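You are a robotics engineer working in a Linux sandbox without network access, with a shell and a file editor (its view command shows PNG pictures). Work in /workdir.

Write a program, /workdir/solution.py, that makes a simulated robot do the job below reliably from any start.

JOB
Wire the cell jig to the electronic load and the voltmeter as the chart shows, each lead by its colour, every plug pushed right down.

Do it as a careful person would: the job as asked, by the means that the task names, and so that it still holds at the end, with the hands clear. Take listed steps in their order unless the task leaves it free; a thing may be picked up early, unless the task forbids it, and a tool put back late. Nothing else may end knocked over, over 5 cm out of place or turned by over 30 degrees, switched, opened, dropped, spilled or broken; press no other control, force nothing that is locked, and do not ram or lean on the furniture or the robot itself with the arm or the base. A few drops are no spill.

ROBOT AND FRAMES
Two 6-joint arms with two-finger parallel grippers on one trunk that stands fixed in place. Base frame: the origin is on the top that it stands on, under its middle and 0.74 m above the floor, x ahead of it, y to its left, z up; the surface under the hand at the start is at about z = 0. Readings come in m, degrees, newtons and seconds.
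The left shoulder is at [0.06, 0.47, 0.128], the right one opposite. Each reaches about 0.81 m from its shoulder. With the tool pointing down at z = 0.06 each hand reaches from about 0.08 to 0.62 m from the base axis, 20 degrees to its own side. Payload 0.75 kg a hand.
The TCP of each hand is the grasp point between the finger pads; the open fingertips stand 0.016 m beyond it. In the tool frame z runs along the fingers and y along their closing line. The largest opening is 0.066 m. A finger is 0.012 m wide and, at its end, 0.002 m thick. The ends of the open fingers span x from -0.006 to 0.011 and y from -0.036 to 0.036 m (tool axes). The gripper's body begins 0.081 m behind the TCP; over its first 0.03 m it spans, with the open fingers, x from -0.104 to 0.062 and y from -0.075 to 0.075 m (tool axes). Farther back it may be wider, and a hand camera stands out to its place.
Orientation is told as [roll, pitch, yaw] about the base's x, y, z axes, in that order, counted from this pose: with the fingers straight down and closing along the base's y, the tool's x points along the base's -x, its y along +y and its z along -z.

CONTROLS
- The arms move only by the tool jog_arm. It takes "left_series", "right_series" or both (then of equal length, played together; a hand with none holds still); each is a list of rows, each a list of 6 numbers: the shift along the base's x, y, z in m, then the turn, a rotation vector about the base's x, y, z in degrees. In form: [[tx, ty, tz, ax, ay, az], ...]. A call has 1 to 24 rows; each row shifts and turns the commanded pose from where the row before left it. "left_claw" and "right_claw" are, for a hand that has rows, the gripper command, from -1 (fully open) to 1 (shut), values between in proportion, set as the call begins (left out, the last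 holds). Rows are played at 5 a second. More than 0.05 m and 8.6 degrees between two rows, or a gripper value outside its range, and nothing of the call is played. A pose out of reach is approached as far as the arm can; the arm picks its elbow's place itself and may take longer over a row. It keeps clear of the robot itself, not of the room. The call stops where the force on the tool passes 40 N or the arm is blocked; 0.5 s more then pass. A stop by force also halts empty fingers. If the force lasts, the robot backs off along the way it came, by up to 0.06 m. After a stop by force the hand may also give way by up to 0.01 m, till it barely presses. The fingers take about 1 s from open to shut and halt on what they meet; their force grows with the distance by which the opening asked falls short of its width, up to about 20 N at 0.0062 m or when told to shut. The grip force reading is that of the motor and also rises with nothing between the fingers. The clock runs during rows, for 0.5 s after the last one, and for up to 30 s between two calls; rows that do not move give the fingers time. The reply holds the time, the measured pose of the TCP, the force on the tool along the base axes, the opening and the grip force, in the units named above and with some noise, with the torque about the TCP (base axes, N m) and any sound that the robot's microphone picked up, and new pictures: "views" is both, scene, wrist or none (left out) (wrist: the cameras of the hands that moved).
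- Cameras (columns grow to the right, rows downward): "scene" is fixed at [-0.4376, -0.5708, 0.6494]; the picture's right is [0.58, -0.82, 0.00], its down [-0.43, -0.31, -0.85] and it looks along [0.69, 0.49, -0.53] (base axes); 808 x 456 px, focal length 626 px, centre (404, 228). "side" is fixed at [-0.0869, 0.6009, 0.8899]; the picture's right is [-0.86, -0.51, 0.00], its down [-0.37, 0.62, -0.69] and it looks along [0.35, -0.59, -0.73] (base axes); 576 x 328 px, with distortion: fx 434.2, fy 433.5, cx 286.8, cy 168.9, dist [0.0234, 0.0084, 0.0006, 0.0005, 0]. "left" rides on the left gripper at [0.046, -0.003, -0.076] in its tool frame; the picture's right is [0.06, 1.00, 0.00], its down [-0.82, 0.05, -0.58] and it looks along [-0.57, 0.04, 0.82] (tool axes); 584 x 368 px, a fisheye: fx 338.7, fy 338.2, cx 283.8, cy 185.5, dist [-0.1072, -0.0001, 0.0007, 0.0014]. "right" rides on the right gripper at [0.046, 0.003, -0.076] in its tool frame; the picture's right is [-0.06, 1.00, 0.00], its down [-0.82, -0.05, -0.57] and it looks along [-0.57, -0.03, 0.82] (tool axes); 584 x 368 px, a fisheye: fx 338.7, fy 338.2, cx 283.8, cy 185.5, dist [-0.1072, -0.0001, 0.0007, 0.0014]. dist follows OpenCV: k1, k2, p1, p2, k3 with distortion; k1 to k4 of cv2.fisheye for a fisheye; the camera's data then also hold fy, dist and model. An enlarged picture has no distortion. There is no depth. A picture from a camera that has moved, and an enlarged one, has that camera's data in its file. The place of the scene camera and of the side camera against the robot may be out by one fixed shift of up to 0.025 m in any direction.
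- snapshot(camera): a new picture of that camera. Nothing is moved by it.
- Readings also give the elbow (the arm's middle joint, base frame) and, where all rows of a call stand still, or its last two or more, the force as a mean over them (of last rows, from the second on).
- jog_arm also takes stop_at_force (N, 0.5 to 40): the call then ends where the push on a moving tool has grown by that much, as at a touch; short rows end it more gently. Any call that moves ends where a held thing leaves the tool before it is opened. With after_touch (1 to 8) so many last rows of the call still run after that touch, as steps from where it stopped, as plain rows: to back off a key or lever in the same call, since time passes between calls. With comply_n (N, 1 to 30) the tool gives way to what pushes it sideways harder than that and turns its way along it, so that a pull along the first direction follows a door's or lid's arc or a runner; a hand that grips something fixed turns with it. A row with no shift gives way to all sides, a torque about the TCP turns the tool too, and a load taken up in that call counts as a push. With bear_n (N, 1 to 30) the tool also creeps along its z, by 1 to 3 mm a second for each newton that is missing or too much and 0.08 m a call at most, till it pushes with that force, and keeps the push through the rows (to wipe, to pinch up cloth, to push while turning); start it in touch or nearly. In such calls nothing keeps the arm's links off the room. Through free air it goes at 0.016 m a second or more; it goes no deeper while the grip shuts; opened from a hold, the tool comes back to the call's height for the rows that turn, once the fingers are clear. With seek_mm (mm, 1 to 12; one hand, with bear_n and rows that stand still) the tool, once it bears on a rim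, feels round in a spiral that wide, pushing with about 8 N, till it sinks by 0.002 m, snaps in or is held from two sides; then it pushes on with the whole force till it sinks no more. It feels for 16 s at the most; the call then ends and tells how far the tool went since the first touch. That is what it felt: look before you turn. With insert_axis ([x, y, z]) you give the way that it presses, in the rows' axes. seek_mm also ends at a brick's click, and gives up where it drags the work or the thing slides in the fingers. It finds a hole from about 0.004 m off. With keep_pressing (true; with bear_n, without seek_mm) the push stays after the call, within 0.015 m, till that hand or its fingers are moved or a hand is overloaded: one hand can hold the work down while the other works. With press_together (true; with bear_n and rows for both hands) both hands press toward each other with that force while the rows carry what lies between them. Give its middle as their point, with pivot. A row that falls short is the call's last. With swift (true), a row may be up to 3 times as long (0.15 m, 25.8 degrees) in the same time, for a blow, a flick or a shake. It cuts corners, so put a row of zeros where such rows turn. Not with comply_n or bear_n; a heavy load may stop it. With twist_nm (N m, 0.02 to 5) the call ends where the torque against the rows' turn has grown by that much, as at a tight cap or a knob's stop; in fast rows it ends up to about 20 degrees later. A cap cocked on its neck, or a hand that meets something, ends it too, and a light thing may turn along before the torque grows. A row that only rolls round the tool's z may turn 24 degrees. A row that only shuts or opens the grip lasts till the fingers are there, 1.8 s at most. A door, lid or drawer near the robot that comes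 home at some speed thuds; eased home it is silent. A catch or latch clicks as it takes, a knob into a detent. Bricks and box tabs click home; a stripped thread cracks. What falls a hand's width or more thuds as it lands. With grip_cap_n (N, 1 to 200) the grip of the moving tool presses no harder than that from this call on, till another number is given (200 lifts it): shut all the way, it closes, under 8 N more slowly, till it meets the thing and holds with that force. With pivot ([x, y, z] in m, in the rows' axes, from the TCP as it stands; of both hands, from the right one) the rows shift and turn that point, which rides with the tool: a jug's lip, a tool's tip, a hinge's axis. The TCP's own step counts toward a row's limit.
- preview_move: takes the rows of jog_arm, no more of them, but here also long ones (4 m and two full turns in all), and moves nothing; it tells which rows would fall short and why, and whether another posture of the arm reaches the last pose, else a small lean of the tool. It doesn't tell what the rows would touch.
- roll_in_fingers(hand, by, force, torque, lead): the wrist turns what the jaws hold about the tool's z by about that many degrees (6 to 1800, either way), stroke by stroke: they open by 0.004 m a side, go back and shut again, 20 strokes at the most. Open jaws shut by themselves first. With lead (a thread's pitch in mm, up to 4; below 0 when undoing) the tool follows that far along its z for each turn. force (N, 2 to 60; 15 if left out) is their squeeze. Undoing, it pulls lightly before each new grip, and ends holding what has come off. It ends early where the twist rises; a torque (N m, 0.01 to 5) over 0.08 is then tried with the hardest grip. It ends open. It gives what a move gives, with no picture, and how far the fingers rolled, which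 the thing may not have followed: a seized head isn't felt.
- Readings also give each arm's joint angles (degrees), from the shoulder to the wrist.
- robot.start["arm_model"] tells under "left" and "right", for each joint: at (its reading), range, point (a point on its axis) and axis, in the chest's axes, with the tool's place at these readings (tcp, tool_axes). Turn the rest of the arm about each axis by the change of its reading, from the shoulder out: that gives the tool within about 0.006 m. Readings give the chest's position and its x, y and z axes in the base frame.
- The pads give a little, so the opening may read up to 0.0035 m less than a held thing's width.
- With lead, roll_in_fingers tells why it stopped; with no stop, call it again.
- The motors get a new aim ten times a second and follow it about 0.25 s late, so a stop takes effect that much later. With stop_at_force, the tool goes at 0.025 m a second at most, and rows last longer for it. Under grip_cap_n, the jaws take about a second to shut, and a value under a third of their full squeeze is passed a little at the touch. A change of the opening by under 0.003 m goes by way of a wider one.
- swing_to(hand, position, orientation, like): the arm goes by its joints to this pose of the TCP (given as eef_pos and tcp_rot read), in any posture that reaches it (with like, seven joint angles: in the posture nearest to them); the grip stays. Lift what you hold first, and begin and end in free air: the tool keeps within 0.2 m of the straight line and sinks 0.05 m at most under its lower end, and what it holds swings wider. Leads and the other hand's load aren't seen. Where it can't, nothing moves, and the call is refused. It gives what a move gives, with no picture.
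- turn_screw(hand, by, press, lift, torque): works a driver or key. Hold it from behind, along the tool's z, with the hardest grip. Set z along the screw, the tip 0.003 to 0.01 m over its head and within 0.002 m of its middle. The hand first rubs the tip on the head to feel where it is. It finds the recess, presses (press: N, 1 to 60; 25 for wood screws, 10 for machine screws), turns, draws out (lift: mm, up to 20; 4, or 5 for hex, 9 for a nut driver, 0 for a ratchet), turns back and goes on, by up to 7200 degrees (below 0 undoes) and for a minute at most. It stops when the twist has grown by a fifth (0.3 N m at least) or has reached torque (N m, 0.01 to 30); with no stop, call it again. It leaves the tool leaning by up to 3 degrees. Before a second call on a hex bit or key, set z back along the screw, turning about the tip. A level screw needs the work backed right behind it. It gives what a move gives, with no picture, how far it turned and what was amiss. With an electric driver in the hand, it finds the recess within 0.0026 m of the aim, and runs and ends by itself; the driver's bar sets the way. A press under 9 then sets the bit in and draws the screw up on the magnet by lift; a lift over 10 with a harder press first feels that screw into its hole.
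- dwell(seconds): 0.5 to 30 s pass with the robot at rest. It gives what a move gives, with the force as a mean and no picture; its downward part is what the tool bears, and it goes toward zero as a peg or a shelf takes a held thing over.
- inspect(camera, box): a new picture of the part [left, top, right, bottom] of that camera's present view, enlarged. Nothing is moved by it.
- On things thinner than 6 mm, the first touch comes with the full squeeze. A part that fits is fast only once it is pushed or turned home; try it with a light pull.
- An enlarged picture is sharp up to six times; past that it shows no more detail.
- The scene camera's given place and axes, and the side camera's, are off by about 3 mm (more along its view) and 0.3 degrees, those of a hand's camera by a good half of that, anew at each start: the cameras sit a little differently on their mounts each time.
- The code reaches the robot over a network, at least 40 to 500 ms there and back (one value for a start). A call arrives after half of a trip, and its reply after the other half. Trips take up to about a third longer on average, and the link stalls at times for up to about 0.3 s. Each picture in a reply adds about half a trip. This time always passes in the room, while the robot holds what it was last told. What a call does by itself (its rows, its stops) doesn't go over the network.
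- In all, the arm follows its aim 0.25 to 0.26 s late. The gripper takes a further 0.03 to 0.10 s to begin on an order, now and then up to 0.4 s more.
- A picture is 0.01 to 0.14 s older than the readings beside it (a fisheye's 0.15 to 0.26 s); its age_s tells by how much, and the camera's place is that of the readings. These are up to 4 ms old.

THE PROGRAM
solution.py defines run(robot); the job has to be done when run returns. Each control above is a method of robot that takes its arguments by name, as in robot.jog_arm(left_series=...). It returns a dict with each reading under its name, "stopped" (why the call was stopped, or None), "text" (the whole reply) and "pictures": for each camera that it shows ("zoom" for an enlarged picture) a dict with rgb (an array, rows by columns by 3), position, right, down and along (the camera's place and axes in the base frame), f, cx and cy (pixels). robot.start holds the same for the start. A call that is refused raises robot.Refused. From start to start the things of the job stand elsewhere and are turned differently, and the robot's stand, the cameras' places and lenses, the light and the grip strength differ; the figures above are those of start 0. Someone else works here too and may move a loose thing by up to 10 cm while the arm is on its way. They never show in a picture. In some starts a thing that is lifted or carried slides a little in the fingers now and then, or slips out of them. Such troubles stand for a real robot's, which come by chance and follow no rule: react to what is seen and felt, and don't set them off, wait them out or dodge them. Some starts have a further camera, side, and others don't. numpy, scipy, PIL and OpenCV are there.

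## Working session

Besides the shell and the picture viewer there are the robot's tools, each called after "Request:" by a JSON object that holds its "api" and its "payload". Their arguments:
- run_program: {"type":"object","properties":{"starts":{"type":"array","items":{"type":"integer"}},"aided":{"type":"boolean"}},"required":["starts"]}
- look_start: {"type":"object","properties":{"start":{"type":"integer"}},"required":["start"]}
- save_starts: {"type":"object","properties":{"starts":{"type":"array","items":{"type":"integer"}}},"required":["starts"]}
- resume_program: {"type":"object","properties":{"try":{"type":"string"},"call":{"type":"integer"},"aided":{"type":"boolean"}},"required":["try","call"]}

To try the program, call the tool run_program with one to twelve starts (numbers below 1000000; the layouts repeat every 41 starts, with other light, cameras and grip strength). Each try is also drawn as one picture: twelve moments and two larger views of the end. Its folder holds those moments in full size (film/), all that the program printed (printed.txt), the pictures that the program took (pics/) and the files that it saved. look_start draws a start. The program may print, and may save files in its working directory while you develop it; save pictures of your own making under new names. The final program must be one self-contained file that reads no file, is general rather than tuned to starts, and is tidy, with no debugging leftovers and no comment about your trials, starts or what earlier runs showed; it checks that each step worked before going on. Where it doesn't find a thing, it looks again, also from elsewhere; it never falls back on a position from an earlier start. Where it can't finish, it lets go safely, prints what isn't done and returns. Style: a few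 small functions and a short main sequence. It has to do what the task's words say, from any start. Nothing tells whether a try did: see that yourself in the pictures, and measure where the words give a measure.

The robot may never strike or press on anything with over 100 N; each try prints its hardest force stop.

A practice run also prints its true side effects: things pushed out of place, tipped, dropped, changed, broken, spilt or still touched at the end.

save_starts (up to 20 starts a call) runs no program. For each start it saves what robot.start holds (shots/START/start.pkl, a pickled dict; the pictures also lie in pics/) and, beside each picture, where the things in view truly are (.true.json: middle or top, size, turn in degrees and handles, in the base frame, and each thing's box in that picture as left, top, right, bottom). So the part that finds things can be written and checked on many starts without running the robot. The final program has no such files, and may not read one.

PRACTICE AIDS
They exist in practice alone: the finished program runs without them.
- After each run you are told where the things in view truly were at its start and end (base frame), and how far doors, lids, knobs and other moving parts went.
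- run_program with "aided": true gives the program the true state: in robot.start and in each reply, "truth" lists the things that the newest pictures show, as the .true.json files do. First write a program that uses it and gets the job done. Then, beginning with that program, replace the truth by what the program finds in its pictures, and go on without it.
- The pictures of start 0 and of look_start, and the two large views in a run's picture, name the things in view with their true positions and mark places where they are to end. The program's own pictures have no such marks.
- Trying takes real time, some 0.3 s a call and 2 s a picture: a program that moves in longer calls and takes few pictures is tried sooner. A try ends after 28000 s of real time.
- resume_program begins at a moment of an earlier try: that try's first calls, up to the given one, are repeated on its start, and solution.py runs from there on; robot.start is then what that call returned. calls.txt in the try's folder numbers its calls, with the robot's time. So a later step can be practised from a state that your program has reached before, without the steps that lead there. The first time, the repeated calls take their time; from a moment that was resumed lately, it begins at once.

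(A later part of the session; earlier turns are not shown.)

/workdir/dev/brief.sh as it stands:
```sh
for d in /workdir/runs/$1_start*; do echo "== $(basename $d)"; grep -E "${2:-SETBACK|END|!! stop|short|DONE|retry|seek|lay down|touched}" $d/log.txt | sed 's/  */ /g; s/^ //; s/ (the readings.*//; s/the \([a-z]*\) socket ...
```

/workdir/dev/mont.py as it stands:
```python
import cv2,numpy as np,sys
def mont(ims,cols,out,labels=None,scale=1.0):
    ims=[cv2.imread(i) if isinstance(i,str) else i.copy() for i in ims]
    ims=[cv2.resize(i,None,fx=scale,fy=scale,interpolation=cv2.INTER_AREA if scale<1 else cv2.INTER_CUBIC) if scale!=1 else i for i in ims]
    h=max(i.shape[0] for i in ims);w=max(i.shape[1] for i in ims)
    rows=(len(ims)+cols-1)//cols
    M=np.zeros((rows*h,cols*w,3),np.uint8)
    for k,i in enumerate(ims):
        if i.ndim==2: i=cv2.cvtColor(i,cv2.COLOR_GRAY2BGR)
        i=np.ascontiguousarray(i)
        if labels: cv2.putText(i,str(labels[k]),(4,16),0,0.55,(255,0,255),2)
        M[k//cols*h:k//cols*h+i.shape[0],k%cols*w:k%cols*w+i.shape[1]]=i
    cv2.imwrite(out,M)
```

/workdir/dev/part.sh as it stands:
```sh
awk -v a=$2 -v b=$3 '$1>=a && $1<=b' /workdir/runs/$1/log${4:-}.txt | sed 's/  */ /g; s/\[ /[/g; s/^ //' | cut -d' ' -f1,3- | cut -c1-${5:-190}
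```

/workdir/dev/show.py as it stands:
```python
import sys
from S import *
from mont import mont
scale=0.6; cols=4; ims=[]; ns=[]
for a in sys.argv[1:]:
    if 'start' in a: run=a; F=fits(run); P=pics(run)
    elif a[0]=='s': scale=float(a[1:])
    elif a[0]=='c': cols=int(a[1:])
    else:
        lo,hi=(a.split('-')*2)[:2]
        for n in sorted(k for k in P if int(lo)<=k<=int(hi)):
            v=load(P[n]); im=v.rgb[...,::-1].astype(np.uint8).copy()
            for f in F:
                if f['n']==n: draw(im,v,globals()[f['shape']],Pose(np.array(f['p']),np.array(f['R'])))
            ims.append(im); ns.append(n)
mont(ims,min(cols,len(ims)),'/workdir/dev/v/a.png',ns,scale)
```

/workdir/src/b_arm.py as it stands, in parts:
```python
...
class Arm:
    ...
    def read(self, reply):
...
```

```bash
cd /workdir; sh dev/brief.sh 022 'SETBACK|!! stop|retry|seek|closed w [0-9]\.' 100 | tr '\n' ';' | sed 's/==/\n/g; s/retry: cable \[[^]]*\]/cable/g; s/ at \[[^]]*\]//g'; echo; for s in 5 32 37; do n=$(grep -E "DONE the red socket of the load|SETBACK the plug did not" runs/022_start$s/log.txt | awk '{print $1}'); m=$(grep -E "insert the red socket of the load" runs/022_start$s/log.txt | awk '{print $1}'); echo == $s $m $n; done; sh dev/part.sh 022_start5 1 600 "" 175 | grep -B14 "DONE the red socket of the load"
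```

```text
 022_start24;27 cable (85, 0, 0) 44;36 closed w 2.1;207 cable (85, 0, 0) 11;215 closed w 2.4;406 cable (85, 0, 0) 44;414 closed w 2.4;
 022_start25;27 cable (100, 0, 0) 40;36 closed w 2.4;193 cable (85, 0, 0) 18;201 closed w 1.2;392 cable (85, 0, 0) 44;400 closed w 2.1;
 022_start28;27 cable (85, 0, 0) 44;35 closed w 2.5;64 retry: lost sight of the black ring;205 cable (85, 0, 0) 44;213 closed w 1.8;284 retry: lost sight of the yellow ring;443 cable (85, 0, 0) 19;451 closed w 2.0;454 mv l 12 [206.7 81.3 98.1] trail [-0.1 7.2 52.2] F [ 0.9 -4.7 -3.7] w 0.0 q [-71 14 97 4 67 -59] ;474 retry: lost sight of the red ring;
 022_start29;32 cable (85, 0, 0) 44;40 closed w 1.9;72 SETBACK the fingers did not get round the black plug;219 cable (85, 0, 0) 44;227 closed w 2.2;298 retry: lost sight of the red ring;305 retry: lost sight of the red ring;310 retry: lost sight of the red ring;318 SETBACK the right arm did not get where it was sent;442 retry: lost sight of the yellow ring;447 retry: lost sight of the yellow ring;452 retry: lost sight of the yellow ring;457 retry: lost sight of the yellow ring;462 retry: lost sight of the yellow ring;467 SETBACK the plug did not go home in yellow jig;502 retry: lost sight of the yellow ring;509 retry: lost sight of the yellow ring;516 retry: the yellow plug sits badly in the fingers;523 retry: lost sight of the yellow ring;535 SETBACK could not line the plug up with yellow jig;575 retry: lost sight of the yellow ring;582 retry: lost sight of the yellow ring;589 retry: lost sight of the yellow ring;596 retry: lost sight of the yellow ring;603 retry: lost sight of the yellow ring;608 SETBACK the plug did not go home in yellow jig;648 retry: lost sight of the yellow ring;655 retry: lost sight of the yellow ring;662 retry: lost sight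 of the yellow ring;667 retry: lost sight of the yellow ring;672 retry: lost sight of the yellow ring;677 SETBACK the plug did not go home in yellow jig;728 retry: lost sight of the yellow ring;733 retry: lost sight of the yellow ring;740 retry: lost sight of the yellow ring;747 retry: lost sight of the yellow ring;754 retry: lost sight of the yellow ring;760 SETBACK the plug did not go home in yellow jig;796 retry: lost sight of the yellow ring;807 SETBACK could not line the plug up with yellow jig;
 022_start30;28 cable (100, 0, 0) 40;36 closed w 1.9;204 cable (100, 0, 0) 43;212 closed w 2.7;396 cable (85, 0, 0) 22;404 closed w 2.3;
 022_start32;27 cable (100, 0, 0) 42;36 closed w 2.7;192 cable (85, 0, 0) 11;198 closed w 0.0;200 SETBACK no grip on the blue cable;217 SETBACK lost sight of the blue plug;399 retry: regrip;409 retry: regrip;432 cable (85, 180, 0) 9;440 closed w 2.2;
 022_start33;27 cable (100, 0, 0) 42;34 closed w 0.0;36 SETBACK no grip on the black cable;173 cable (85, 0, 0) 44;181 closed w 1.4;377 cable (85, 0, 0) 44;385 closed w 2.0;
 022_start34;28 cable (85, 180, 0) 9;34 closed w 0.0;36 SETBACK no grip on the black cable;203 cable (85, 0, 0) 12;209 closed w 0.0;211 SETBACK no grip on the blue cable;400 cable (85, 0, 0) 15;409 closed w 2.3;
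 022_start35;30 cable (100, 180, 0) 12;37 closed w 0.0;39 SETBACK no grip on the black cable;186 cable (85, 0, 0) 44;195 closed w 1.6;399 cable (85, 0, 0) 44;408 closed w 2.5;
 022_start36;35 cable (100, 180, 0) 12;43 closed w 1.6;190 cable (85, 0, 0) 44;199 closed w 1.6;378 cable (85, 0, 0) 44;386 closed w 2.4;
 022_start37;28 cable (100, 0, 0) 39;36 closed w 2.0;179 cable (85, 0, 0) 44;188 closed w 2.0;320 retry: regrip;330 retry: regrip;340 retry: regrip;352 retry: regrip;367 SETBACK the plug did not go home in red load;420 cable (85, 0, 0) 44;428 closed w 2.0;
 022_start5;37 cable (85, 0, 0) 44;44 closed w 1.7;209 retry: regrip;219 retry: regrip;230 retry: regrip;241 retry: regrip;267 cable (100, 0, 0) 44;276 closed w 2.1;462 cable (100, 0, 0) 44;467 closed w 0.0;469 SETBACK no grip on the blue cable;
== 5 187 255
== 32 372 420
== 37 299 367
207 pushed [-10.1 7.2 25.5] True
209 ins q0.66 tip [0.7 0.0 -14.9] tilt [0.4 -0.8] held q0.29 tip[0.5 -1.2 -0.8] ypr[-0 -0.1 0.0] F [8. -11.1 -16.3] TRUE [0.291, 0.275, 0.06] tilt 1
209 retry: regrip
217 pushed [-13.6 10.3 26. ] True
219 ins q0.68 tip [-0.4 -0.1 -14.7] tilt [-1.5 -0.8] held q0.36 tip[-2.4 -1.2 -1.9] ypr[-0 2.2 0.3] F [6.1 -10.8 -11.4] TRUE [0.291, 0.275, 0.06] tilt 1
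219 retry: regrip
228 pushed [-13.4 15.2 26.3] True
230 ins q0.67 tip [-0.2 -0.0 -14.3] tilt [-1.1 -0.8] held q0.34 tip[-1.9 -1.2 -2.0] ypr[-0 2.1 0.3] F [7.2 -10.1 -8.4] TRUE [0.291, 0.277, 0.06] tilt 1
230 retry: regrip
239 pushed [-11.7 14.6 26.2] True
241 ins q0.65 tip [-0.9 -0.1 -15.0] tilt [-2.1 -0.9] held q0.35 tip[0.6 -1.2 -2.1] ypr[-0 2.9 0.3] F [6.7 -13.1 -15. ] TRUE [0.29, 0.277, 0.06] tilt 1
241 retry: regrip
253 pushed [-4.7 11.6 29.7] True
255 ins q0.65 tip [1.9 0.2 -18.2] tilt [3.2 -0.6] held q0.18 tip[1.4 -1.1 -2.0] ypr[1 -2.7 0.5] F [7. -11.3 -10.9] TRUE [0.287, 0.279, 0.059] tilt 1
255 DONE the red socket of the load
```

```bash
cd /workdir; sh dev/part.sh 022_start5 187 219 2 165 | grep -v track; cd dev; python show.py 022_start5 199-219 255 s0.5 c5; ls ../runs/022_start5/film | head -30 | tr '\n' ' '
```

```text
187 held q0.42 tip[-0.0 -1.1 -1.1] ypr[0 -1.3 0.0]
187 insert the red socket of the load cost 0.3 az 5 easiest 0.3
188 mv l 18 [227.3 280.2 137.7] trail [-2.8 1.1 5.0] F [-0.8 -8.1 -0.9] w 12.7 q [-88 -19 144 57 71 -120]
189 ins q0.99 tip [-47.8 36.2 43.1] tilt [-4.3 3.9] held q0.50 tip[-0.0 -1.0 -0.8] ypr[0 -0.3 0.0] F [-0.8 -8.1 -0.9] TRUE [0.243, 0.302, 0.116] tilt 4
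190 mv l 5 [237.3 247.7 106.6] trail [-2.2 5.7 5.1] F [-1.2 6.6 0.7] w 12.7 q [-88 -7 143 66 67 -136]
191 ins q0.88 tip [-34.5 2.6 14.4] tilt [0.5 0.6] held q0.43 tip[-0.0 -1.0 -0.8] ypr[0 -0.1 0.0] F [-1.2 6.6 0.7] TRUE [0.257, 0.271, 0.088] tilt 4
192 mv l 4 [272.0 247.9 102.3] trail [-3.2 4.9 5.2] F [-3.1 4.3 2. ] w 12.7 q [-79 -6 143 72 61 -135]
193 ins q0.89 tip [0.5 -3.4 10.0] tilt [0.3 -0.6] held q0.40 tip[-0.0 -1.0 -0.8] ypr[0 -0.1 0.0] F [-3.1 4.3 2. ] TRUE [0.292, 0.272, 0.084] tilt 4
194 mv l 2 [272.0 249.6 97.5] trail [-2.3 1.1 8.5] F [-1.6 -2.3 4. ] w 12.7 q [-79 -5 144 72 60 -135]
195 ins q0.92 tip [0.4 -1.1 5.2] tilt [-0.1 -0.3] held q0.43 tip[-0.0 -1.0 -0.8] ypr[0 -0.1 0.0] F [-1.6 -2.3 4. ] TRUE [0.292, 0.274, 0.08] tilt 3
196 mv l 4 [273.5 248.4 91.4] trail [-0.4 -0.0 11.6] F [-2. 1.3 13.2] w 12.7 q [-79 -3 144 73 60 -137]
197 ins q0.88 tip [2.8 -1.2 -0.3] tilt [0.7 0.8] held q0.38 tip[-0.1 -1.1 -0.8] ypr[1 -0.1 0.0] F [-2. 1.3 13.2] TRUE [0.294, 0.273, 0.074] tilt 3
198 mv l 5 [270.7 251.5 91.0] trail [-0.8 2.1 4.7] F [1.6 -8.1 -4.4] w 12.7 q [-79 -4 144 73 60 -138]
199 ins q0.88 tip [-0.5 0.9 -0.9] tilt [-0.3 -0.6] held q0.37 tip[-0.0 -1.1 -0.8] ypr[1 -0.1 0.0] F [1.6 -8.1 -4.4] TRUE [0.291, 0.276, 0.074] tilt 2
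200 mv l 5 [270.6 250.1 88.2] trail [-2.0 4.2 7.3] F [-1.9 3.4 3.3] w 12.7 q [-79 -4 144 73 59 -138]
201 ins q0.89 tip [-0.7 -0.2 -3.9] tilt [-0.1 -0.3] held q0.41 tip[-0.0 -1.1 -0.8] ypr[0 -0.1 0.0] F [-1.9 3.4 3.3] TRUE [0.291, 0.274, 0.071] tilt 2
202 mv l 4 [270.5 249.9 84.7] trail [-2.0 0.9 9.5] F [-3.4 1.1 6.6] w 12.7 q [-79 -3 144 74 59 -139]
203 mv l 3 [271.0 249.6 80.6] trail [-0.7 1.0 9.4] F [-3. -1.6 6.8] w 12.7 q [-79 -2 145 74 59 -140]
204 mv l 3 [270.8 249.5 78.4] trail [-0.0 1.0 11.3] F [-2.8 0.9 11.5] w 12.7 q [-79 -1 145 75 59 -141]
205 mv l 3 [270.8 249.7 74.4] trail [0.0 1.6 11.0] F [-2.2 2.2 10.8] w 12.7 q [-79 0 145 75 59 -143] !! None snap []
206 mv l 3 [270.5 249.5 73.8] trail [0.1 1.4 14.6] F [-5. 4.6 15.8] w 12.7 q [-79 0 145 76 59 -143]
207 mv l 3 [271.2 249.4 72.8] trail [0.7 1.6 17.5] F [-10.1 7.2 25.5] w 12.7 q [-79 0 145 76 59 -143]
207 pushed [-10.1 7.2 25.5] True
208 mv l 4 [270.1 250.4 75.4] trail [-1.0 0.9 0.6] F [8. -11.1 -16.3] w 12.7 q [-79 -1 146 76 59 -142]
209 ins q0.66 tip [0.7 0.0 -14.9] tilt [0.4 -0.8] held q0.29 tip[0.5 -1.2 -0.8] ypr[-0 -0.1 0.0] F [8. -11.1 -16.3] TRUE [0.291, 0.275, 0.06] tilt 1
209 retry: regrip
210 mv l 1 [270.4 252.0 78.4] trail [-0.7 2.5 3.6] F [2.4 -4. -5.7] w 27.7 q [-79 -1 146 76 59 -142]
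211 mv l 3 [270.4 249.5 80.3] trail [-1.9 5.0 2.1] F [-1.9 -1.4 -7. ] w 27.7 q [-79 -2 145 75 59 -141]
212 mv l 2 [270.5 249.4 80.3] trail [-1.5 2.3 3.9] F [-0.7 -5.1 -5.3] w 27.7 q [-79 -2 145 75 59 -141]
213 mv l 2 [270.6 248.9 80.1] trail [-1.6 2.5 4.0] F [-0.8 -4.1 -5. ] w 27.7 q [-79 -2 145 75 59 -140]
214 mv l 1 [270.8 249.5 79.8] trail [-1.4 3.1 3.7] F [0.1 -4.9 0.1] w 12.7 q [-79 -2 145 75 59 -140]
215 mv l 5 [270.8 249.8 77.7] trail [-1.1 2.2 10.1] F [-4.3 3.3 10.5] w 12.7 q [-79 -1 145 75 58 -141]
216 mv l 3 [270.8 249.7 77.2] trail [-1.4 2.9 13.5] F [-8.3 8.1 18.1] w 12.7 q [-79 -1 145 76 59 -141]
217 mv l 3 [271.5 249.7 76.1] trail [-1.1 3.5 16.3] F [-13.6 10.3 26. ] w 12.7 q [-79 -1 146 77 59 -143]
217 pushed [-13.6 10.3 26. ] True
218 mv l 4 [271.1 251.2 78.6] trail [-0.3 1.4 0.5] F [6.1 -10.8 -11.4] w 12.7 q [-79 -2 146 76 58 -142]
219 ins q0.68 tip [-0.4 -0.1 -14.7] tilt [-1.5 -0.8] held q0.36 tip[-2.4 -1.2 -1.9] ypr[-0 2.2 0.3] F [6.1 -10.8 -11.4] TRUE [0.291, 0.275, 0.06] tilt 1
219 retry: regrip
00_0s.png 01_35s.png 02_58s.png 03_96s.png 04_127s.png 05_181s.png 06_225s.png 07_316s.png 08_392s.png 09_538s.png 10_629s.png 11_715s.png 
```

View /workdir/dev/v/a.png

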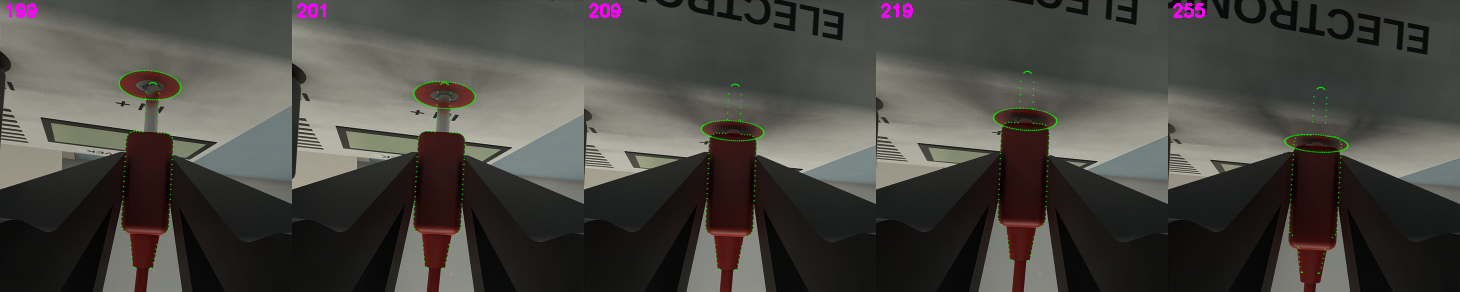

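```bash
cd /workdir; sh dev/part.sh 022_start29 30 180 "" 130 | grep -E "lay down|plugs|pick|insert|DONE|SETB"; sh dev/part.sh 022_start29 290 318 "" 150 | cut -c1-150; sh dev/part.sh 022_start29 436 447 "" 150; cd dev; python show.py 022_start29 294-298 303-305 426 440-442 498-502 s0.5 c6
```

```text
30 plugs black 3 [240.4 344.7 7.0] 94 q0.68 [262.6 -97.6 7.0] -80 q0.66
30 pick left cost 0.0 (126, 0, 0) [240.4 344.7 7.0]
41 lay down at [280.0 180.0 6.9] ypr[86 0.0 0.0]
55 plugs black 2 [268.6 200.4 7.0] 53 q0.74 [272.2 -117.5 7.0] -87 q0.72
55 pick right cost 1.9 (126, 16, 7) [272.2 -117.5 7.0]
57 pick right cost 6.6 (126, 16, 14) [285.9 -120.6 7.0]
72 SETBACK the fingers did not get round the black plug
78 plugs black 1 [266.5 200.8 7.0] 49 q0.81 [287.6 -125.7 7.0] -73 q0.64
78 pick left cost 5.8 (126, 24, 7) [287.6 -125.7 7.0]
82 pick left cost 6.5 (126, 24, 7) [287.8 -125.4 7.0]
92 insert the black socket of the jig cost 0.0 az 0 easiest 0.2
122 DONE the black socket of the jig
128 plugs black 0 [266.6 191.3 7.0] 68 q0.79
128 pick left cost 0.0 (126, 0, 0) [266.6 191.3 7.0]
130 pick left cost 0.0 (126, 0, 0) [263.9 182.7 7.0]
140 insert the black socket of the load cost 0.2 az 0 easiest 0.2
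165 DONE the black socket of the load
174 plugs blue 1 [260.2 -197.9 7.0] -82 q0.68 [234.8 234.9 7.0] 95 q0.59
174 pick right cost 0.4 (126, 8, 7) [260.2 -197.9 7.0]
176 pick right cost 0.8 (126, 8, 7) [263.8 -228.2 7.0]
291 lying q0.78 [192.5 -245.5 8.0] ypr[-94 -0.7 -5.2] fingertip at [-0.6 -1.4 -2.2] F [0.4 1.8 4.1] TRUE [0.207, -0.245, 0.007] tilt 90
292 closed w 12.9 miss [-0.6 -1.6 -0.1]
294 held q0.57 tip[-0.4 -0.7 -4.1] ypr[0 -0.4 0.0]
294 insert the red socket of the jig cost 0.2 az 10 easiest 0.2
296 ins q0.77 tip [-54.5 22.3 54.1] tilt [4.1 -1.4] held q0.61 tip[-0.4 -0.6 -4.0] ypr[-0 0.1 0.0] F [-2.2 -14.3 0.4] TRUE [0.291, 0.102, 0.115] tilt 
298 retry: lost sight of the red ring
301 ins q0.58 tip [-72.7 0.0 27.1] tilt [1. -1.6] held q0.54 tip[-0.4 -0.6 -4.1] ypr[-0 -0.2 0.0] F [2.1 15.7 -4.3] TRUE [0.282, 0.077, 0.089] tilt 3
303 ins q0.51 tip [-60.8 -10.7 10.2] tilt [3.7 1.6] held q0.53 tip[-0.4 -0.7 -4.2] ypr[0 -0.1 0.0] F [-2.7 -12.1 0.8] TRUE [0.318, 0.076, 0.069] tilt 
305 retry: lost sight of the red ring
308 ins q0.51 tip [-54.8 -3.4 31.8] tilt [-36.3 -4.5] held q0.49 tip[-5.3 -0.6 -4.7] ypr[-1 33.9 0.3] F [4.8 18.5 -2.5] TRUE [0.314, 0.083, 0.087] til
310 retry: lost sight of the red ring
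312 mv r 3 [246.7 47.4 98.7] trail [39.5 -4.2 -17.3] F [3.5 14.6 -6.9] w 12.9 q [91 44 84 -90 81 126] !! None None ["right hand out of reach, approach
312 spot cost 0.8
312 lay down at [250.0 -60.0 6.9] ypr[-81 0.0 0.0]
318 SETBACK the right arm did not get where it was sent
436 held q0.57 tip[1.1 1.2 -2.5] ypr[0 -0.7 -0.0]
436 insert the yellow socket of the jig cost 0.7 az -5 easiest 0.6
440 ins q0.55 tip [-69.8 1.1 62.4] tilt [-19.5 2.7] held q0.51 tip[1.1 1.2 -2.5] ypr[0 -1.5 -0.0] F [0.3 -1.9 -5.8] TRUE [0.284, 0.059, 0.129] tilt 19
442 retry: lost sight of the yellow ring
445 ins q0.56 tip [-79.7 4.3 40.1] tilt [-0.7 -0.5] held q0.48 tip[1.2 1.2 -2.6] ypr[0 -0.5 -0.0] F [0.6 -4.6 -6.5] TRUE [0.276, 0.06, 0.102] tilt 2
447 retry: lost sight of the yellow ring
```

View /workdir/dev/v/a.png

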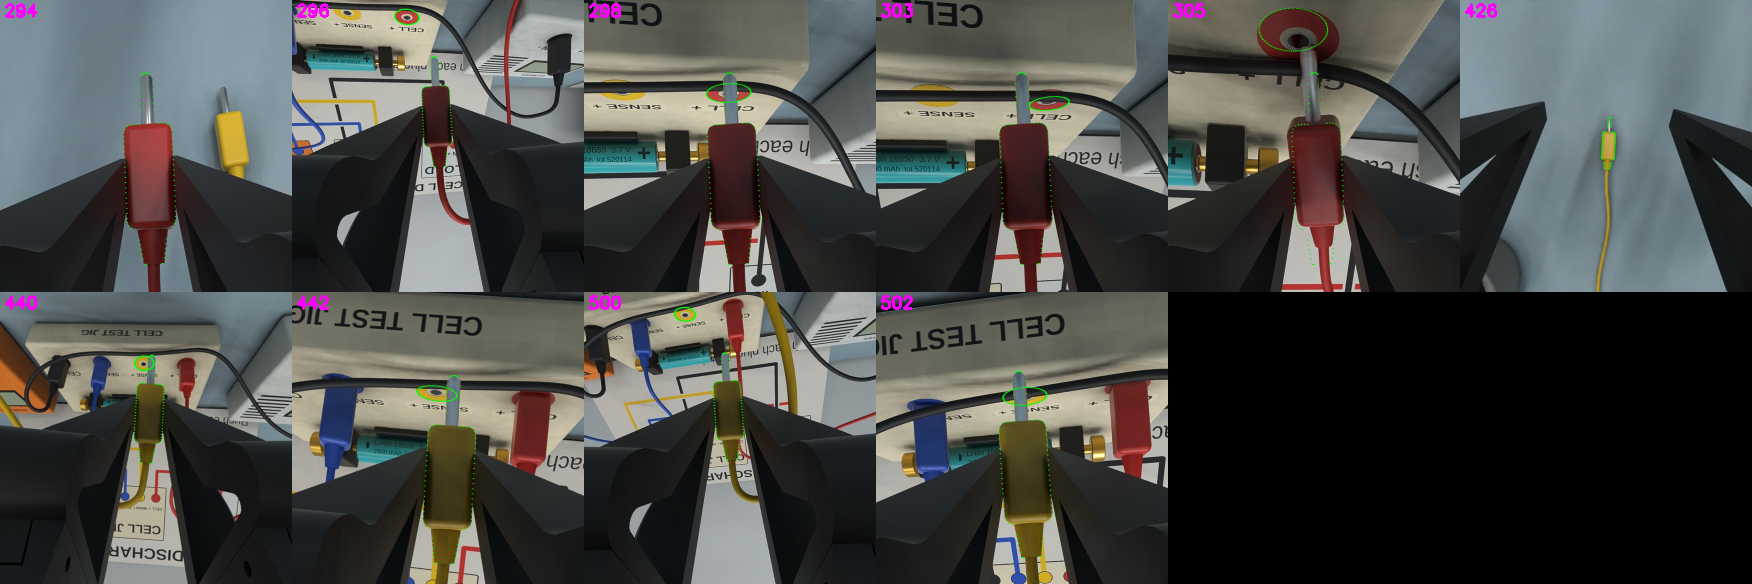

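```bash
cd /workdir; cat > dev/t21.py <<'EOF'
import re,glob,numpy as np
np.set_printoptions(precision=2,suppress=True,linewidth=200)
Q=[];M=[]
for f in sorted(glob.glob('/workdir/runs/02[12]_start*/log2.txt')):
    if '022_start29' in f: continue
    for part in open(f).read().split(' insert the ')[1:]:
        part=part.split('DONE')[0]
        if 'lay down' in part: continue
        r=re.findall(r'track ring \w+ ([\d.]+) .*?ypr\[(.*?)\] moved \[(.*?)\]',part)
        if len(r)>3:
            Q.append([float(x[0]) for x in r[:4]]); a=[np.array(x[1].split(),float) for x in r[:2]]
            M.append([*np.array(r[1][2].split(),float),*np.array(r[2][2].split(),float),*(a[1]-a[0])[1:]])
Q=np.array(Q);M=np.array(M); print(len(Q)); print(np.percentile(Q,[0,2,5,10,25,50],axis=0).T)
ok=Q[:,:2].min(1)>0.6
print(np.percentile(M[ok],[0,2,50,98,100],axis=0).T); print(np.percentile((M[:,:3]+M[:,3:6])[ok],[0,2,50,98,100],axis=0).T)
EOF
python dev/t21.py; for x in "33 27 35" "34 203 210" "35 30 38" "5 462 468" "24 27 36"; do set -- $x; echo == $1; sh dev/part.sh 022_start$1 $2 $3 2 110 | grep -v track | sed 's/ q \[.*//'; done; cd dev; python show.py 022_start33 27 022_start34 28 203 022_start35 30 022_start5 462 022_start32 192 215-217 022_start28 64 284 474 s0.5 c5
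```

```text
183
[[0.   0.18 0.84 0.89 0.98 0.99]
 [0.   0.73 0.74 0.76 0.78 0.79]
 [0.11 0.8  0.87 0.9  0.92 0.94]
 [0.68 0.82 0.86 0.88 0.91 0.94]]
[[-8.8  -5.27 -1.9   1.75  2.8 ]
 [-3.5  -2.81  0.1   3.31  4.9 ]
 [-5.4  -3.2   0.25  3.75  5.3 ]
 [-4.5  -1.55 -0.4   0.96  1.6 ]
 [-6.3  -4.99 -0.2   4.33  6.4 ]
 [-3.2  -2.71 -0.15  3.47  4.  ]
 [-0.7  -0.45  0.    0.6   0.8 ]
 [-0.7  -0.4   0.    0.4   0.5 ]]
[[-10.3   -5.65  -2.15   1.7    2.9 ]
 [ -7.4   -4.86  -0.35   5.71   8.7 ]
 [ -6.6   -4.99  -0.1    6.37   9.2 ]]
== 33
27 retry: cable [302.0 -235.2 6.9] (100, 0, 0) 42
28 mv r 1 [300.5 -234.0 94.7] trail [-1.3 -1.6 4.0] F [1.7 1.8 2.9] w 40.0
29 mv r 8 [294.8 -233.7 37.0] trail [-0.3 -0.7 5.3] F [1.5 1.2 4.9] w 40.0
30 mv r 2 [293.9 -234.6 30.9] trail [-0.6 -0.3 5.5] F [0.3 1.6 5. ] w 40.0
31 mv r 2 [292.9 -233.8 27.1] trail [-1.5 0.5 6.9] F [-0.8 0.4 6.7] w 39.7
32 mv r 2 [290.9 -232.5 22.3] trail [-4.3 2.3 8.4] F [-3.3 0.8 11. ] w 38.9
32 touched [-3.3 0.8 11. ]
33 mv r 2 [290.5 -232.4 21.9] trail [-4.7 2.4 4.0] F [-4.2 -1.1 4.7] w 39.4
34 mv r 1 [293.7 -235.5 22.0] trail [-1.5 -0.7 4.1] F [0.6 1. 2.5] w 0.0
34 closed w 0.0 at [294.0 -237.4 6.9]
35 mv r 1 [293.6 -235.6 21.8] trail [-1.6 -0.8 3.9] F [0. -1.2 2.4] w 28.1
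== 34
203 retry: cable [338.8 -252.1 7.0] (85, 0, 0) 12
204 mv r 1 [337.9 -254.8 95.8] trail [-0.1 -1.5 4.9] F [1.4 1.4 3.5] w 39.7
205 mv r 9 [339.6 -228.0 36.4] trail [0.9 -2.9 5.4] F [0.4 1.2 4. ] w 39.7
206 mv r 2 [338.9 -227.8 30.9] trail [0.9 -3.3 5.6] F [1.3 1.4 3.9] w 39.7
207 mv r 2 [338.8 -226.9 28.1] trail [0.2 -2.6 7.8] F [-1.3 -0.9 9.1] w 39.4
207 touched [-1.3 -0.9 9.1]
208 mv r 2 [338.7 -226.9 27.9] trail [0.1 -2.6 4.6] F [-0.6 -0.5 4.2] w 39.7
209 mv r 1 [338.4 -226.9 27.7] trail [-0.2 -2.6 4.4] F [0.3 1.1 3.9] w 0.0
209 closed w 0.0 at [339.9 -226.0 7.0]
210 mv r 1 [338.5 -227.6 27.1] trail [-0.1 -3.3 3.8] F [3.8 2.2 2.9] w 28.1
== 35
30 retry: cable [287.1 299.3 7.0] (100, 180, 0) 12
31 mv l 1 [285.8 303.0 95.7] trail [-1.1 0.9 5.0] F [1.8 -1.9 3.3] w 40.0
32 mv l 8 [282.1 288.2 36.6] trail [-0.7 1.4 5.9] F [1.3 -0.5 4.9] w 40.0
33 mv l 2 [282.3 287.5 30.6] trail [-0.2 1.1 5.8] F [1. -0.1 4.9] w 40.0
34 mv l 2 [281.2 287.5 25.9] trail [-0.8 0.8 6.0] F [-0.7 0.9 6.7] w 39.6
35 mv l 2 [280.2 286.5 22.9] trail [-2.5 -0.5 8.1] F [-5.9 4.6 15.7] w 38.4
35 touched [-5.9 4.6 15.7]
36 mv l 2 [278.5 288.1 22.8] trail [-4.2 1.1 1.7] F [-0.7 -0.6 -3.5] w 40.0
37 mv l 1 [278.7 288.2 22.9] trail [-4.0 1.2 1.8] F [-0.6 0.9 -2.3] w 0.0
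37 closed w 0.0 at [281.7 285.0 7.0]
38 mv l 1 [279.0 288.2 23.1] trail [-3.7 1.2 2.0] F [-0.7 0.4 -2.6] w 28.1
== 5
462 retry: cable [291.1 20.4 7.0] (100, 0, 0) 44
463 mv r 1 [289.3 13.6 92.6] trail [-2.3 -4.1 1.9] F [-6. -11.5 -1.7] w 39.7
464 mv r 8 [264.9 13.7 54.1] trail [12.8 -2.3 8.1] F [6.3 4.7 6.3] w 40.5
465 mv r 6 [264.5 14.5 53.4] trail [28.5 3.0 45.0] F [6.7 -0.2 38.2] w 40.5
465 touched [6.7 -0.2 38.2]
466 mv r 2 [262.1 12.7 53.9] trail [26.1 1.2 27.9] F [4.4 -1.3 14.5] w 41.0
467 mv r 1 [271.3 9.0 54.5] trail [35.3 -2.5 28.5] F [9.3 0.6 19.8] w 0.0
467 closed w 0.0 at [250.0 14.9 7.0]
468 mv r 1 [256.6 9.9 54.0] trail [20.6 -1.6 28.0] F [4.2 -1.2 25.7] w 28.3
== 24
27 retry: cable [338.4 -92.1 7.0] (85, 0, 0) 44
28 mv r 1 [338.3 -95.3 94.8] trail [-0.2 -1.8 3.9] F [-1.1 -1.3 3.1] w 39.9
29 mv r 8 [327.2 -96.8 36.6] trail [-0.2 -1.8 4.6] F [-1.7 -1. 2.9] w 39.9
30 mv r 2 [327.0 -96.7 31.6] trail [-0.5 -1.6 5.3] F [0.3 0.3 3.7] w 39.9
31 mv r 2 [326.9 -97.3 25.8] trail [-1.0 -2.0 5.2] F [0.8 -0.2 4.6] w 39.9
32 mv r 2 [326.8 -97.8 19.4] trail [-3.7 -4.9 1.5] F [-5. -6.5 1.5] w 39.9
33 mv r 2 [327.9 -95.7 17.1] trail [-0.9 -1.5 5.1] F [0. 0.9 7.2] w 39.9
34 mv r 2 [327.9 -95.7 17.0] trail [-0.2 -0.4 11.2] F [-3.1 -4.8 14.6] w 40.3
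34 touched [-3.1 -4.8 14.6]
35 mv r 2 [327.7 -95.9 17.1] trail [-0.4 -0.6 5.5] F [-3.4 -4.7 3.7] w 39.9
36 mv r 1 [323.6 -94.8 17.0] trail [-4.5 0.5 5.4] F [-2.7 -2.2 7.1] w 2.1
36 closed w 2.1 at [327.6 -95.4 7.0]
```

View /workdir/dev/v/a.png

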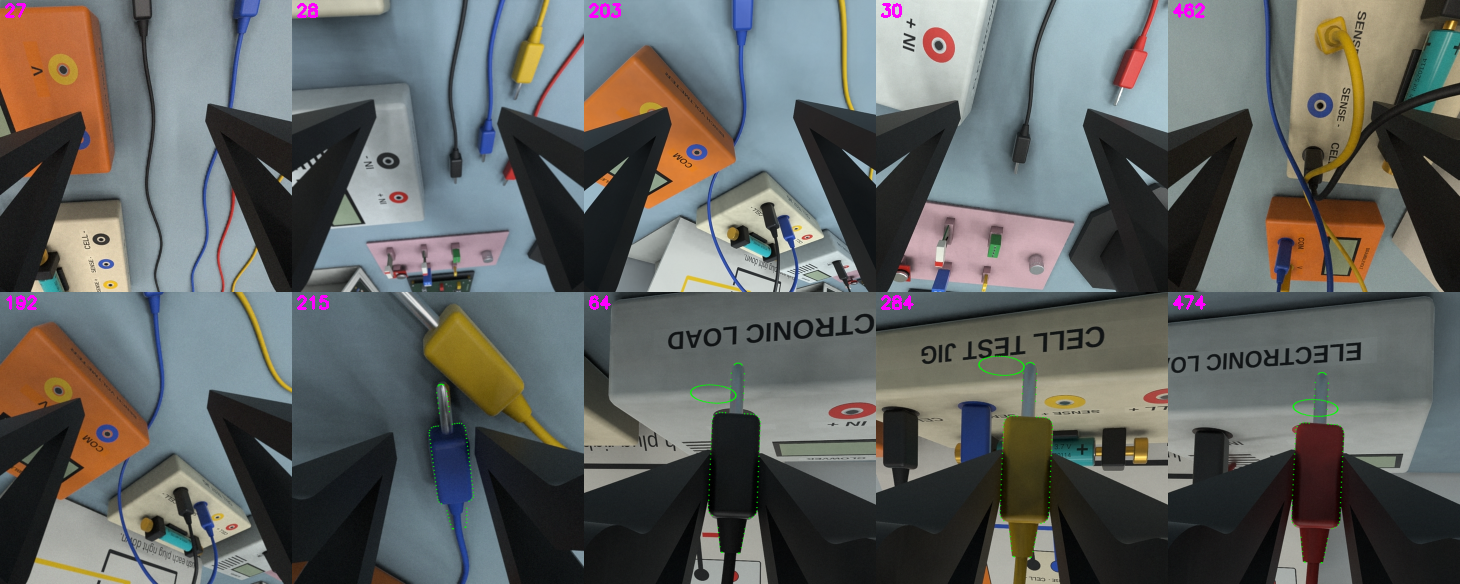

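```bash
cd /workdir; for x in "28 60 67" "28 280 284" "28 470 474"; do set -- $x; echo == $1; sh dev/part.sh 022_start$1 $2 $3 2 150 | sed 's/ q \[.*//; s/held q.*TRUE/T/'; done; cd dev; python show.py 022_start28 62 67 282 472 s0.6 c4
```

```text
== 28
60 held q0.59 tip[-2.0 -1.0 -3.5] ypr[-1 -0.2 0.0]
60 insert the black socket of the load cost 0.1 az 0 easiest 0.2
61 mv l 17 [308.6 147.4 134.2] trail [-1.1 1.7 -0.2] F [1.8 -9. -2.6] w 13.0
62 track ring black 0.99 [388.1 183.1 21.4] ypr[-0 4.7 -3.0] moved [7.9 38.2 -24.6]
62 ins q0.99 tip [-75.7 -39.4 61.9] tilt [4.1 4. ] T [0.321, 0.124, 0.134] tilt 8
63 mv l 7 [344.1 187.3 80.0] trail [-0.9 0.3 7.7] F [-0.3 -1.7 3.9] w 13.0
64 track ring black 0.08 [390.4 174.4 27.4] ypr[-0 4.4 -2.9] moved [2.3 -8.6 6.0]
64 retry: lost sight of the black ring
65 mv l 2 [341.3 191.1 94.9] trail [-3.7 4.1 -2.4] F [0. 0.6 -7.3] w 13.0
66 mv l 2 [326.9 188.9 116.7] trail [0.4 0.2 1.6] F [4. -6.3 -3.6] w 13.0
67 track ring black 0.99 [394.5 180.9 28.0] ypr[-0 4.3 -3.6] moved [6.4 -2.2 6.6]
67 ins q0.99 tip [-65.3 2.6 40.4] tilt [-1. 1.2] T [0.339, 0.166, 0.113] tilt 2
== 28
280 track ring yellow 0.15 [404.5 -8.1 31.5] ypr[0 -0.4 -0.8] moved [4.7 1.0 -2.5]
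281 mv l 4 [334.7 6.2 154.1] trail [-1.1 3.0 -4.1] F [-3.3 9.1 -4.1] w 13.0
282 track ring yellow 0.96 [384.5 5.8 15.0] ypr[-0 4.8 -3.2] moved [-15.3 14.8 -19.0]
282 ins q0.96 tip [-61.6 -15.4 92.0] tilt [-15.7 4.2] T [0.343, -0.008, 0.149] ti
283 mv l 8 [338.8 21.7 71.5] trail [1.5 3.0 7.6] F [0.2 -1.8 3.7] w 13.0
284 track ring yellow 0.11 [384.1 -2.5 9.5] ypr[-0 5.6 -3.9] moved [-0.4 -8.3 -5.4]
284 retry: lost sight of the yellow ring
== 28
470 held q0.46 tip[0.9 -1.0 -3.3] ypr[-0 -0.1 -0.0]
470 insert the red socket of the load cost 0.3 az 0 easiest 0.2
471 mv l 19 [295.9 191.7 138.3] trail [2.0 -3.2 6.8] F [1.2 -9.8 -1.5] w 13.1
472 track ring red 0.99 [381.4 234.8 21.0] ypr[-0 4.5 -2.9] moved [11.0 40.9 -25.0]
472 ins q0.99 tip [-81.4 -47.7 68.8] tilt [5.2 3.2] T [0.309, 0.167, 0.141] tilt 9
473 mv l 8 [334.9 240.3 76.9] trail [1.6 -2.5 13.1] F [0.2 -2.1 3.4] w 13.1
474 track ring red 0.00 [382.1 235.5 28.0] ypr[-0 4.5 -2.9] moved [0.7 0.7 6.9]
474 retry: lost sight of the red ring
```

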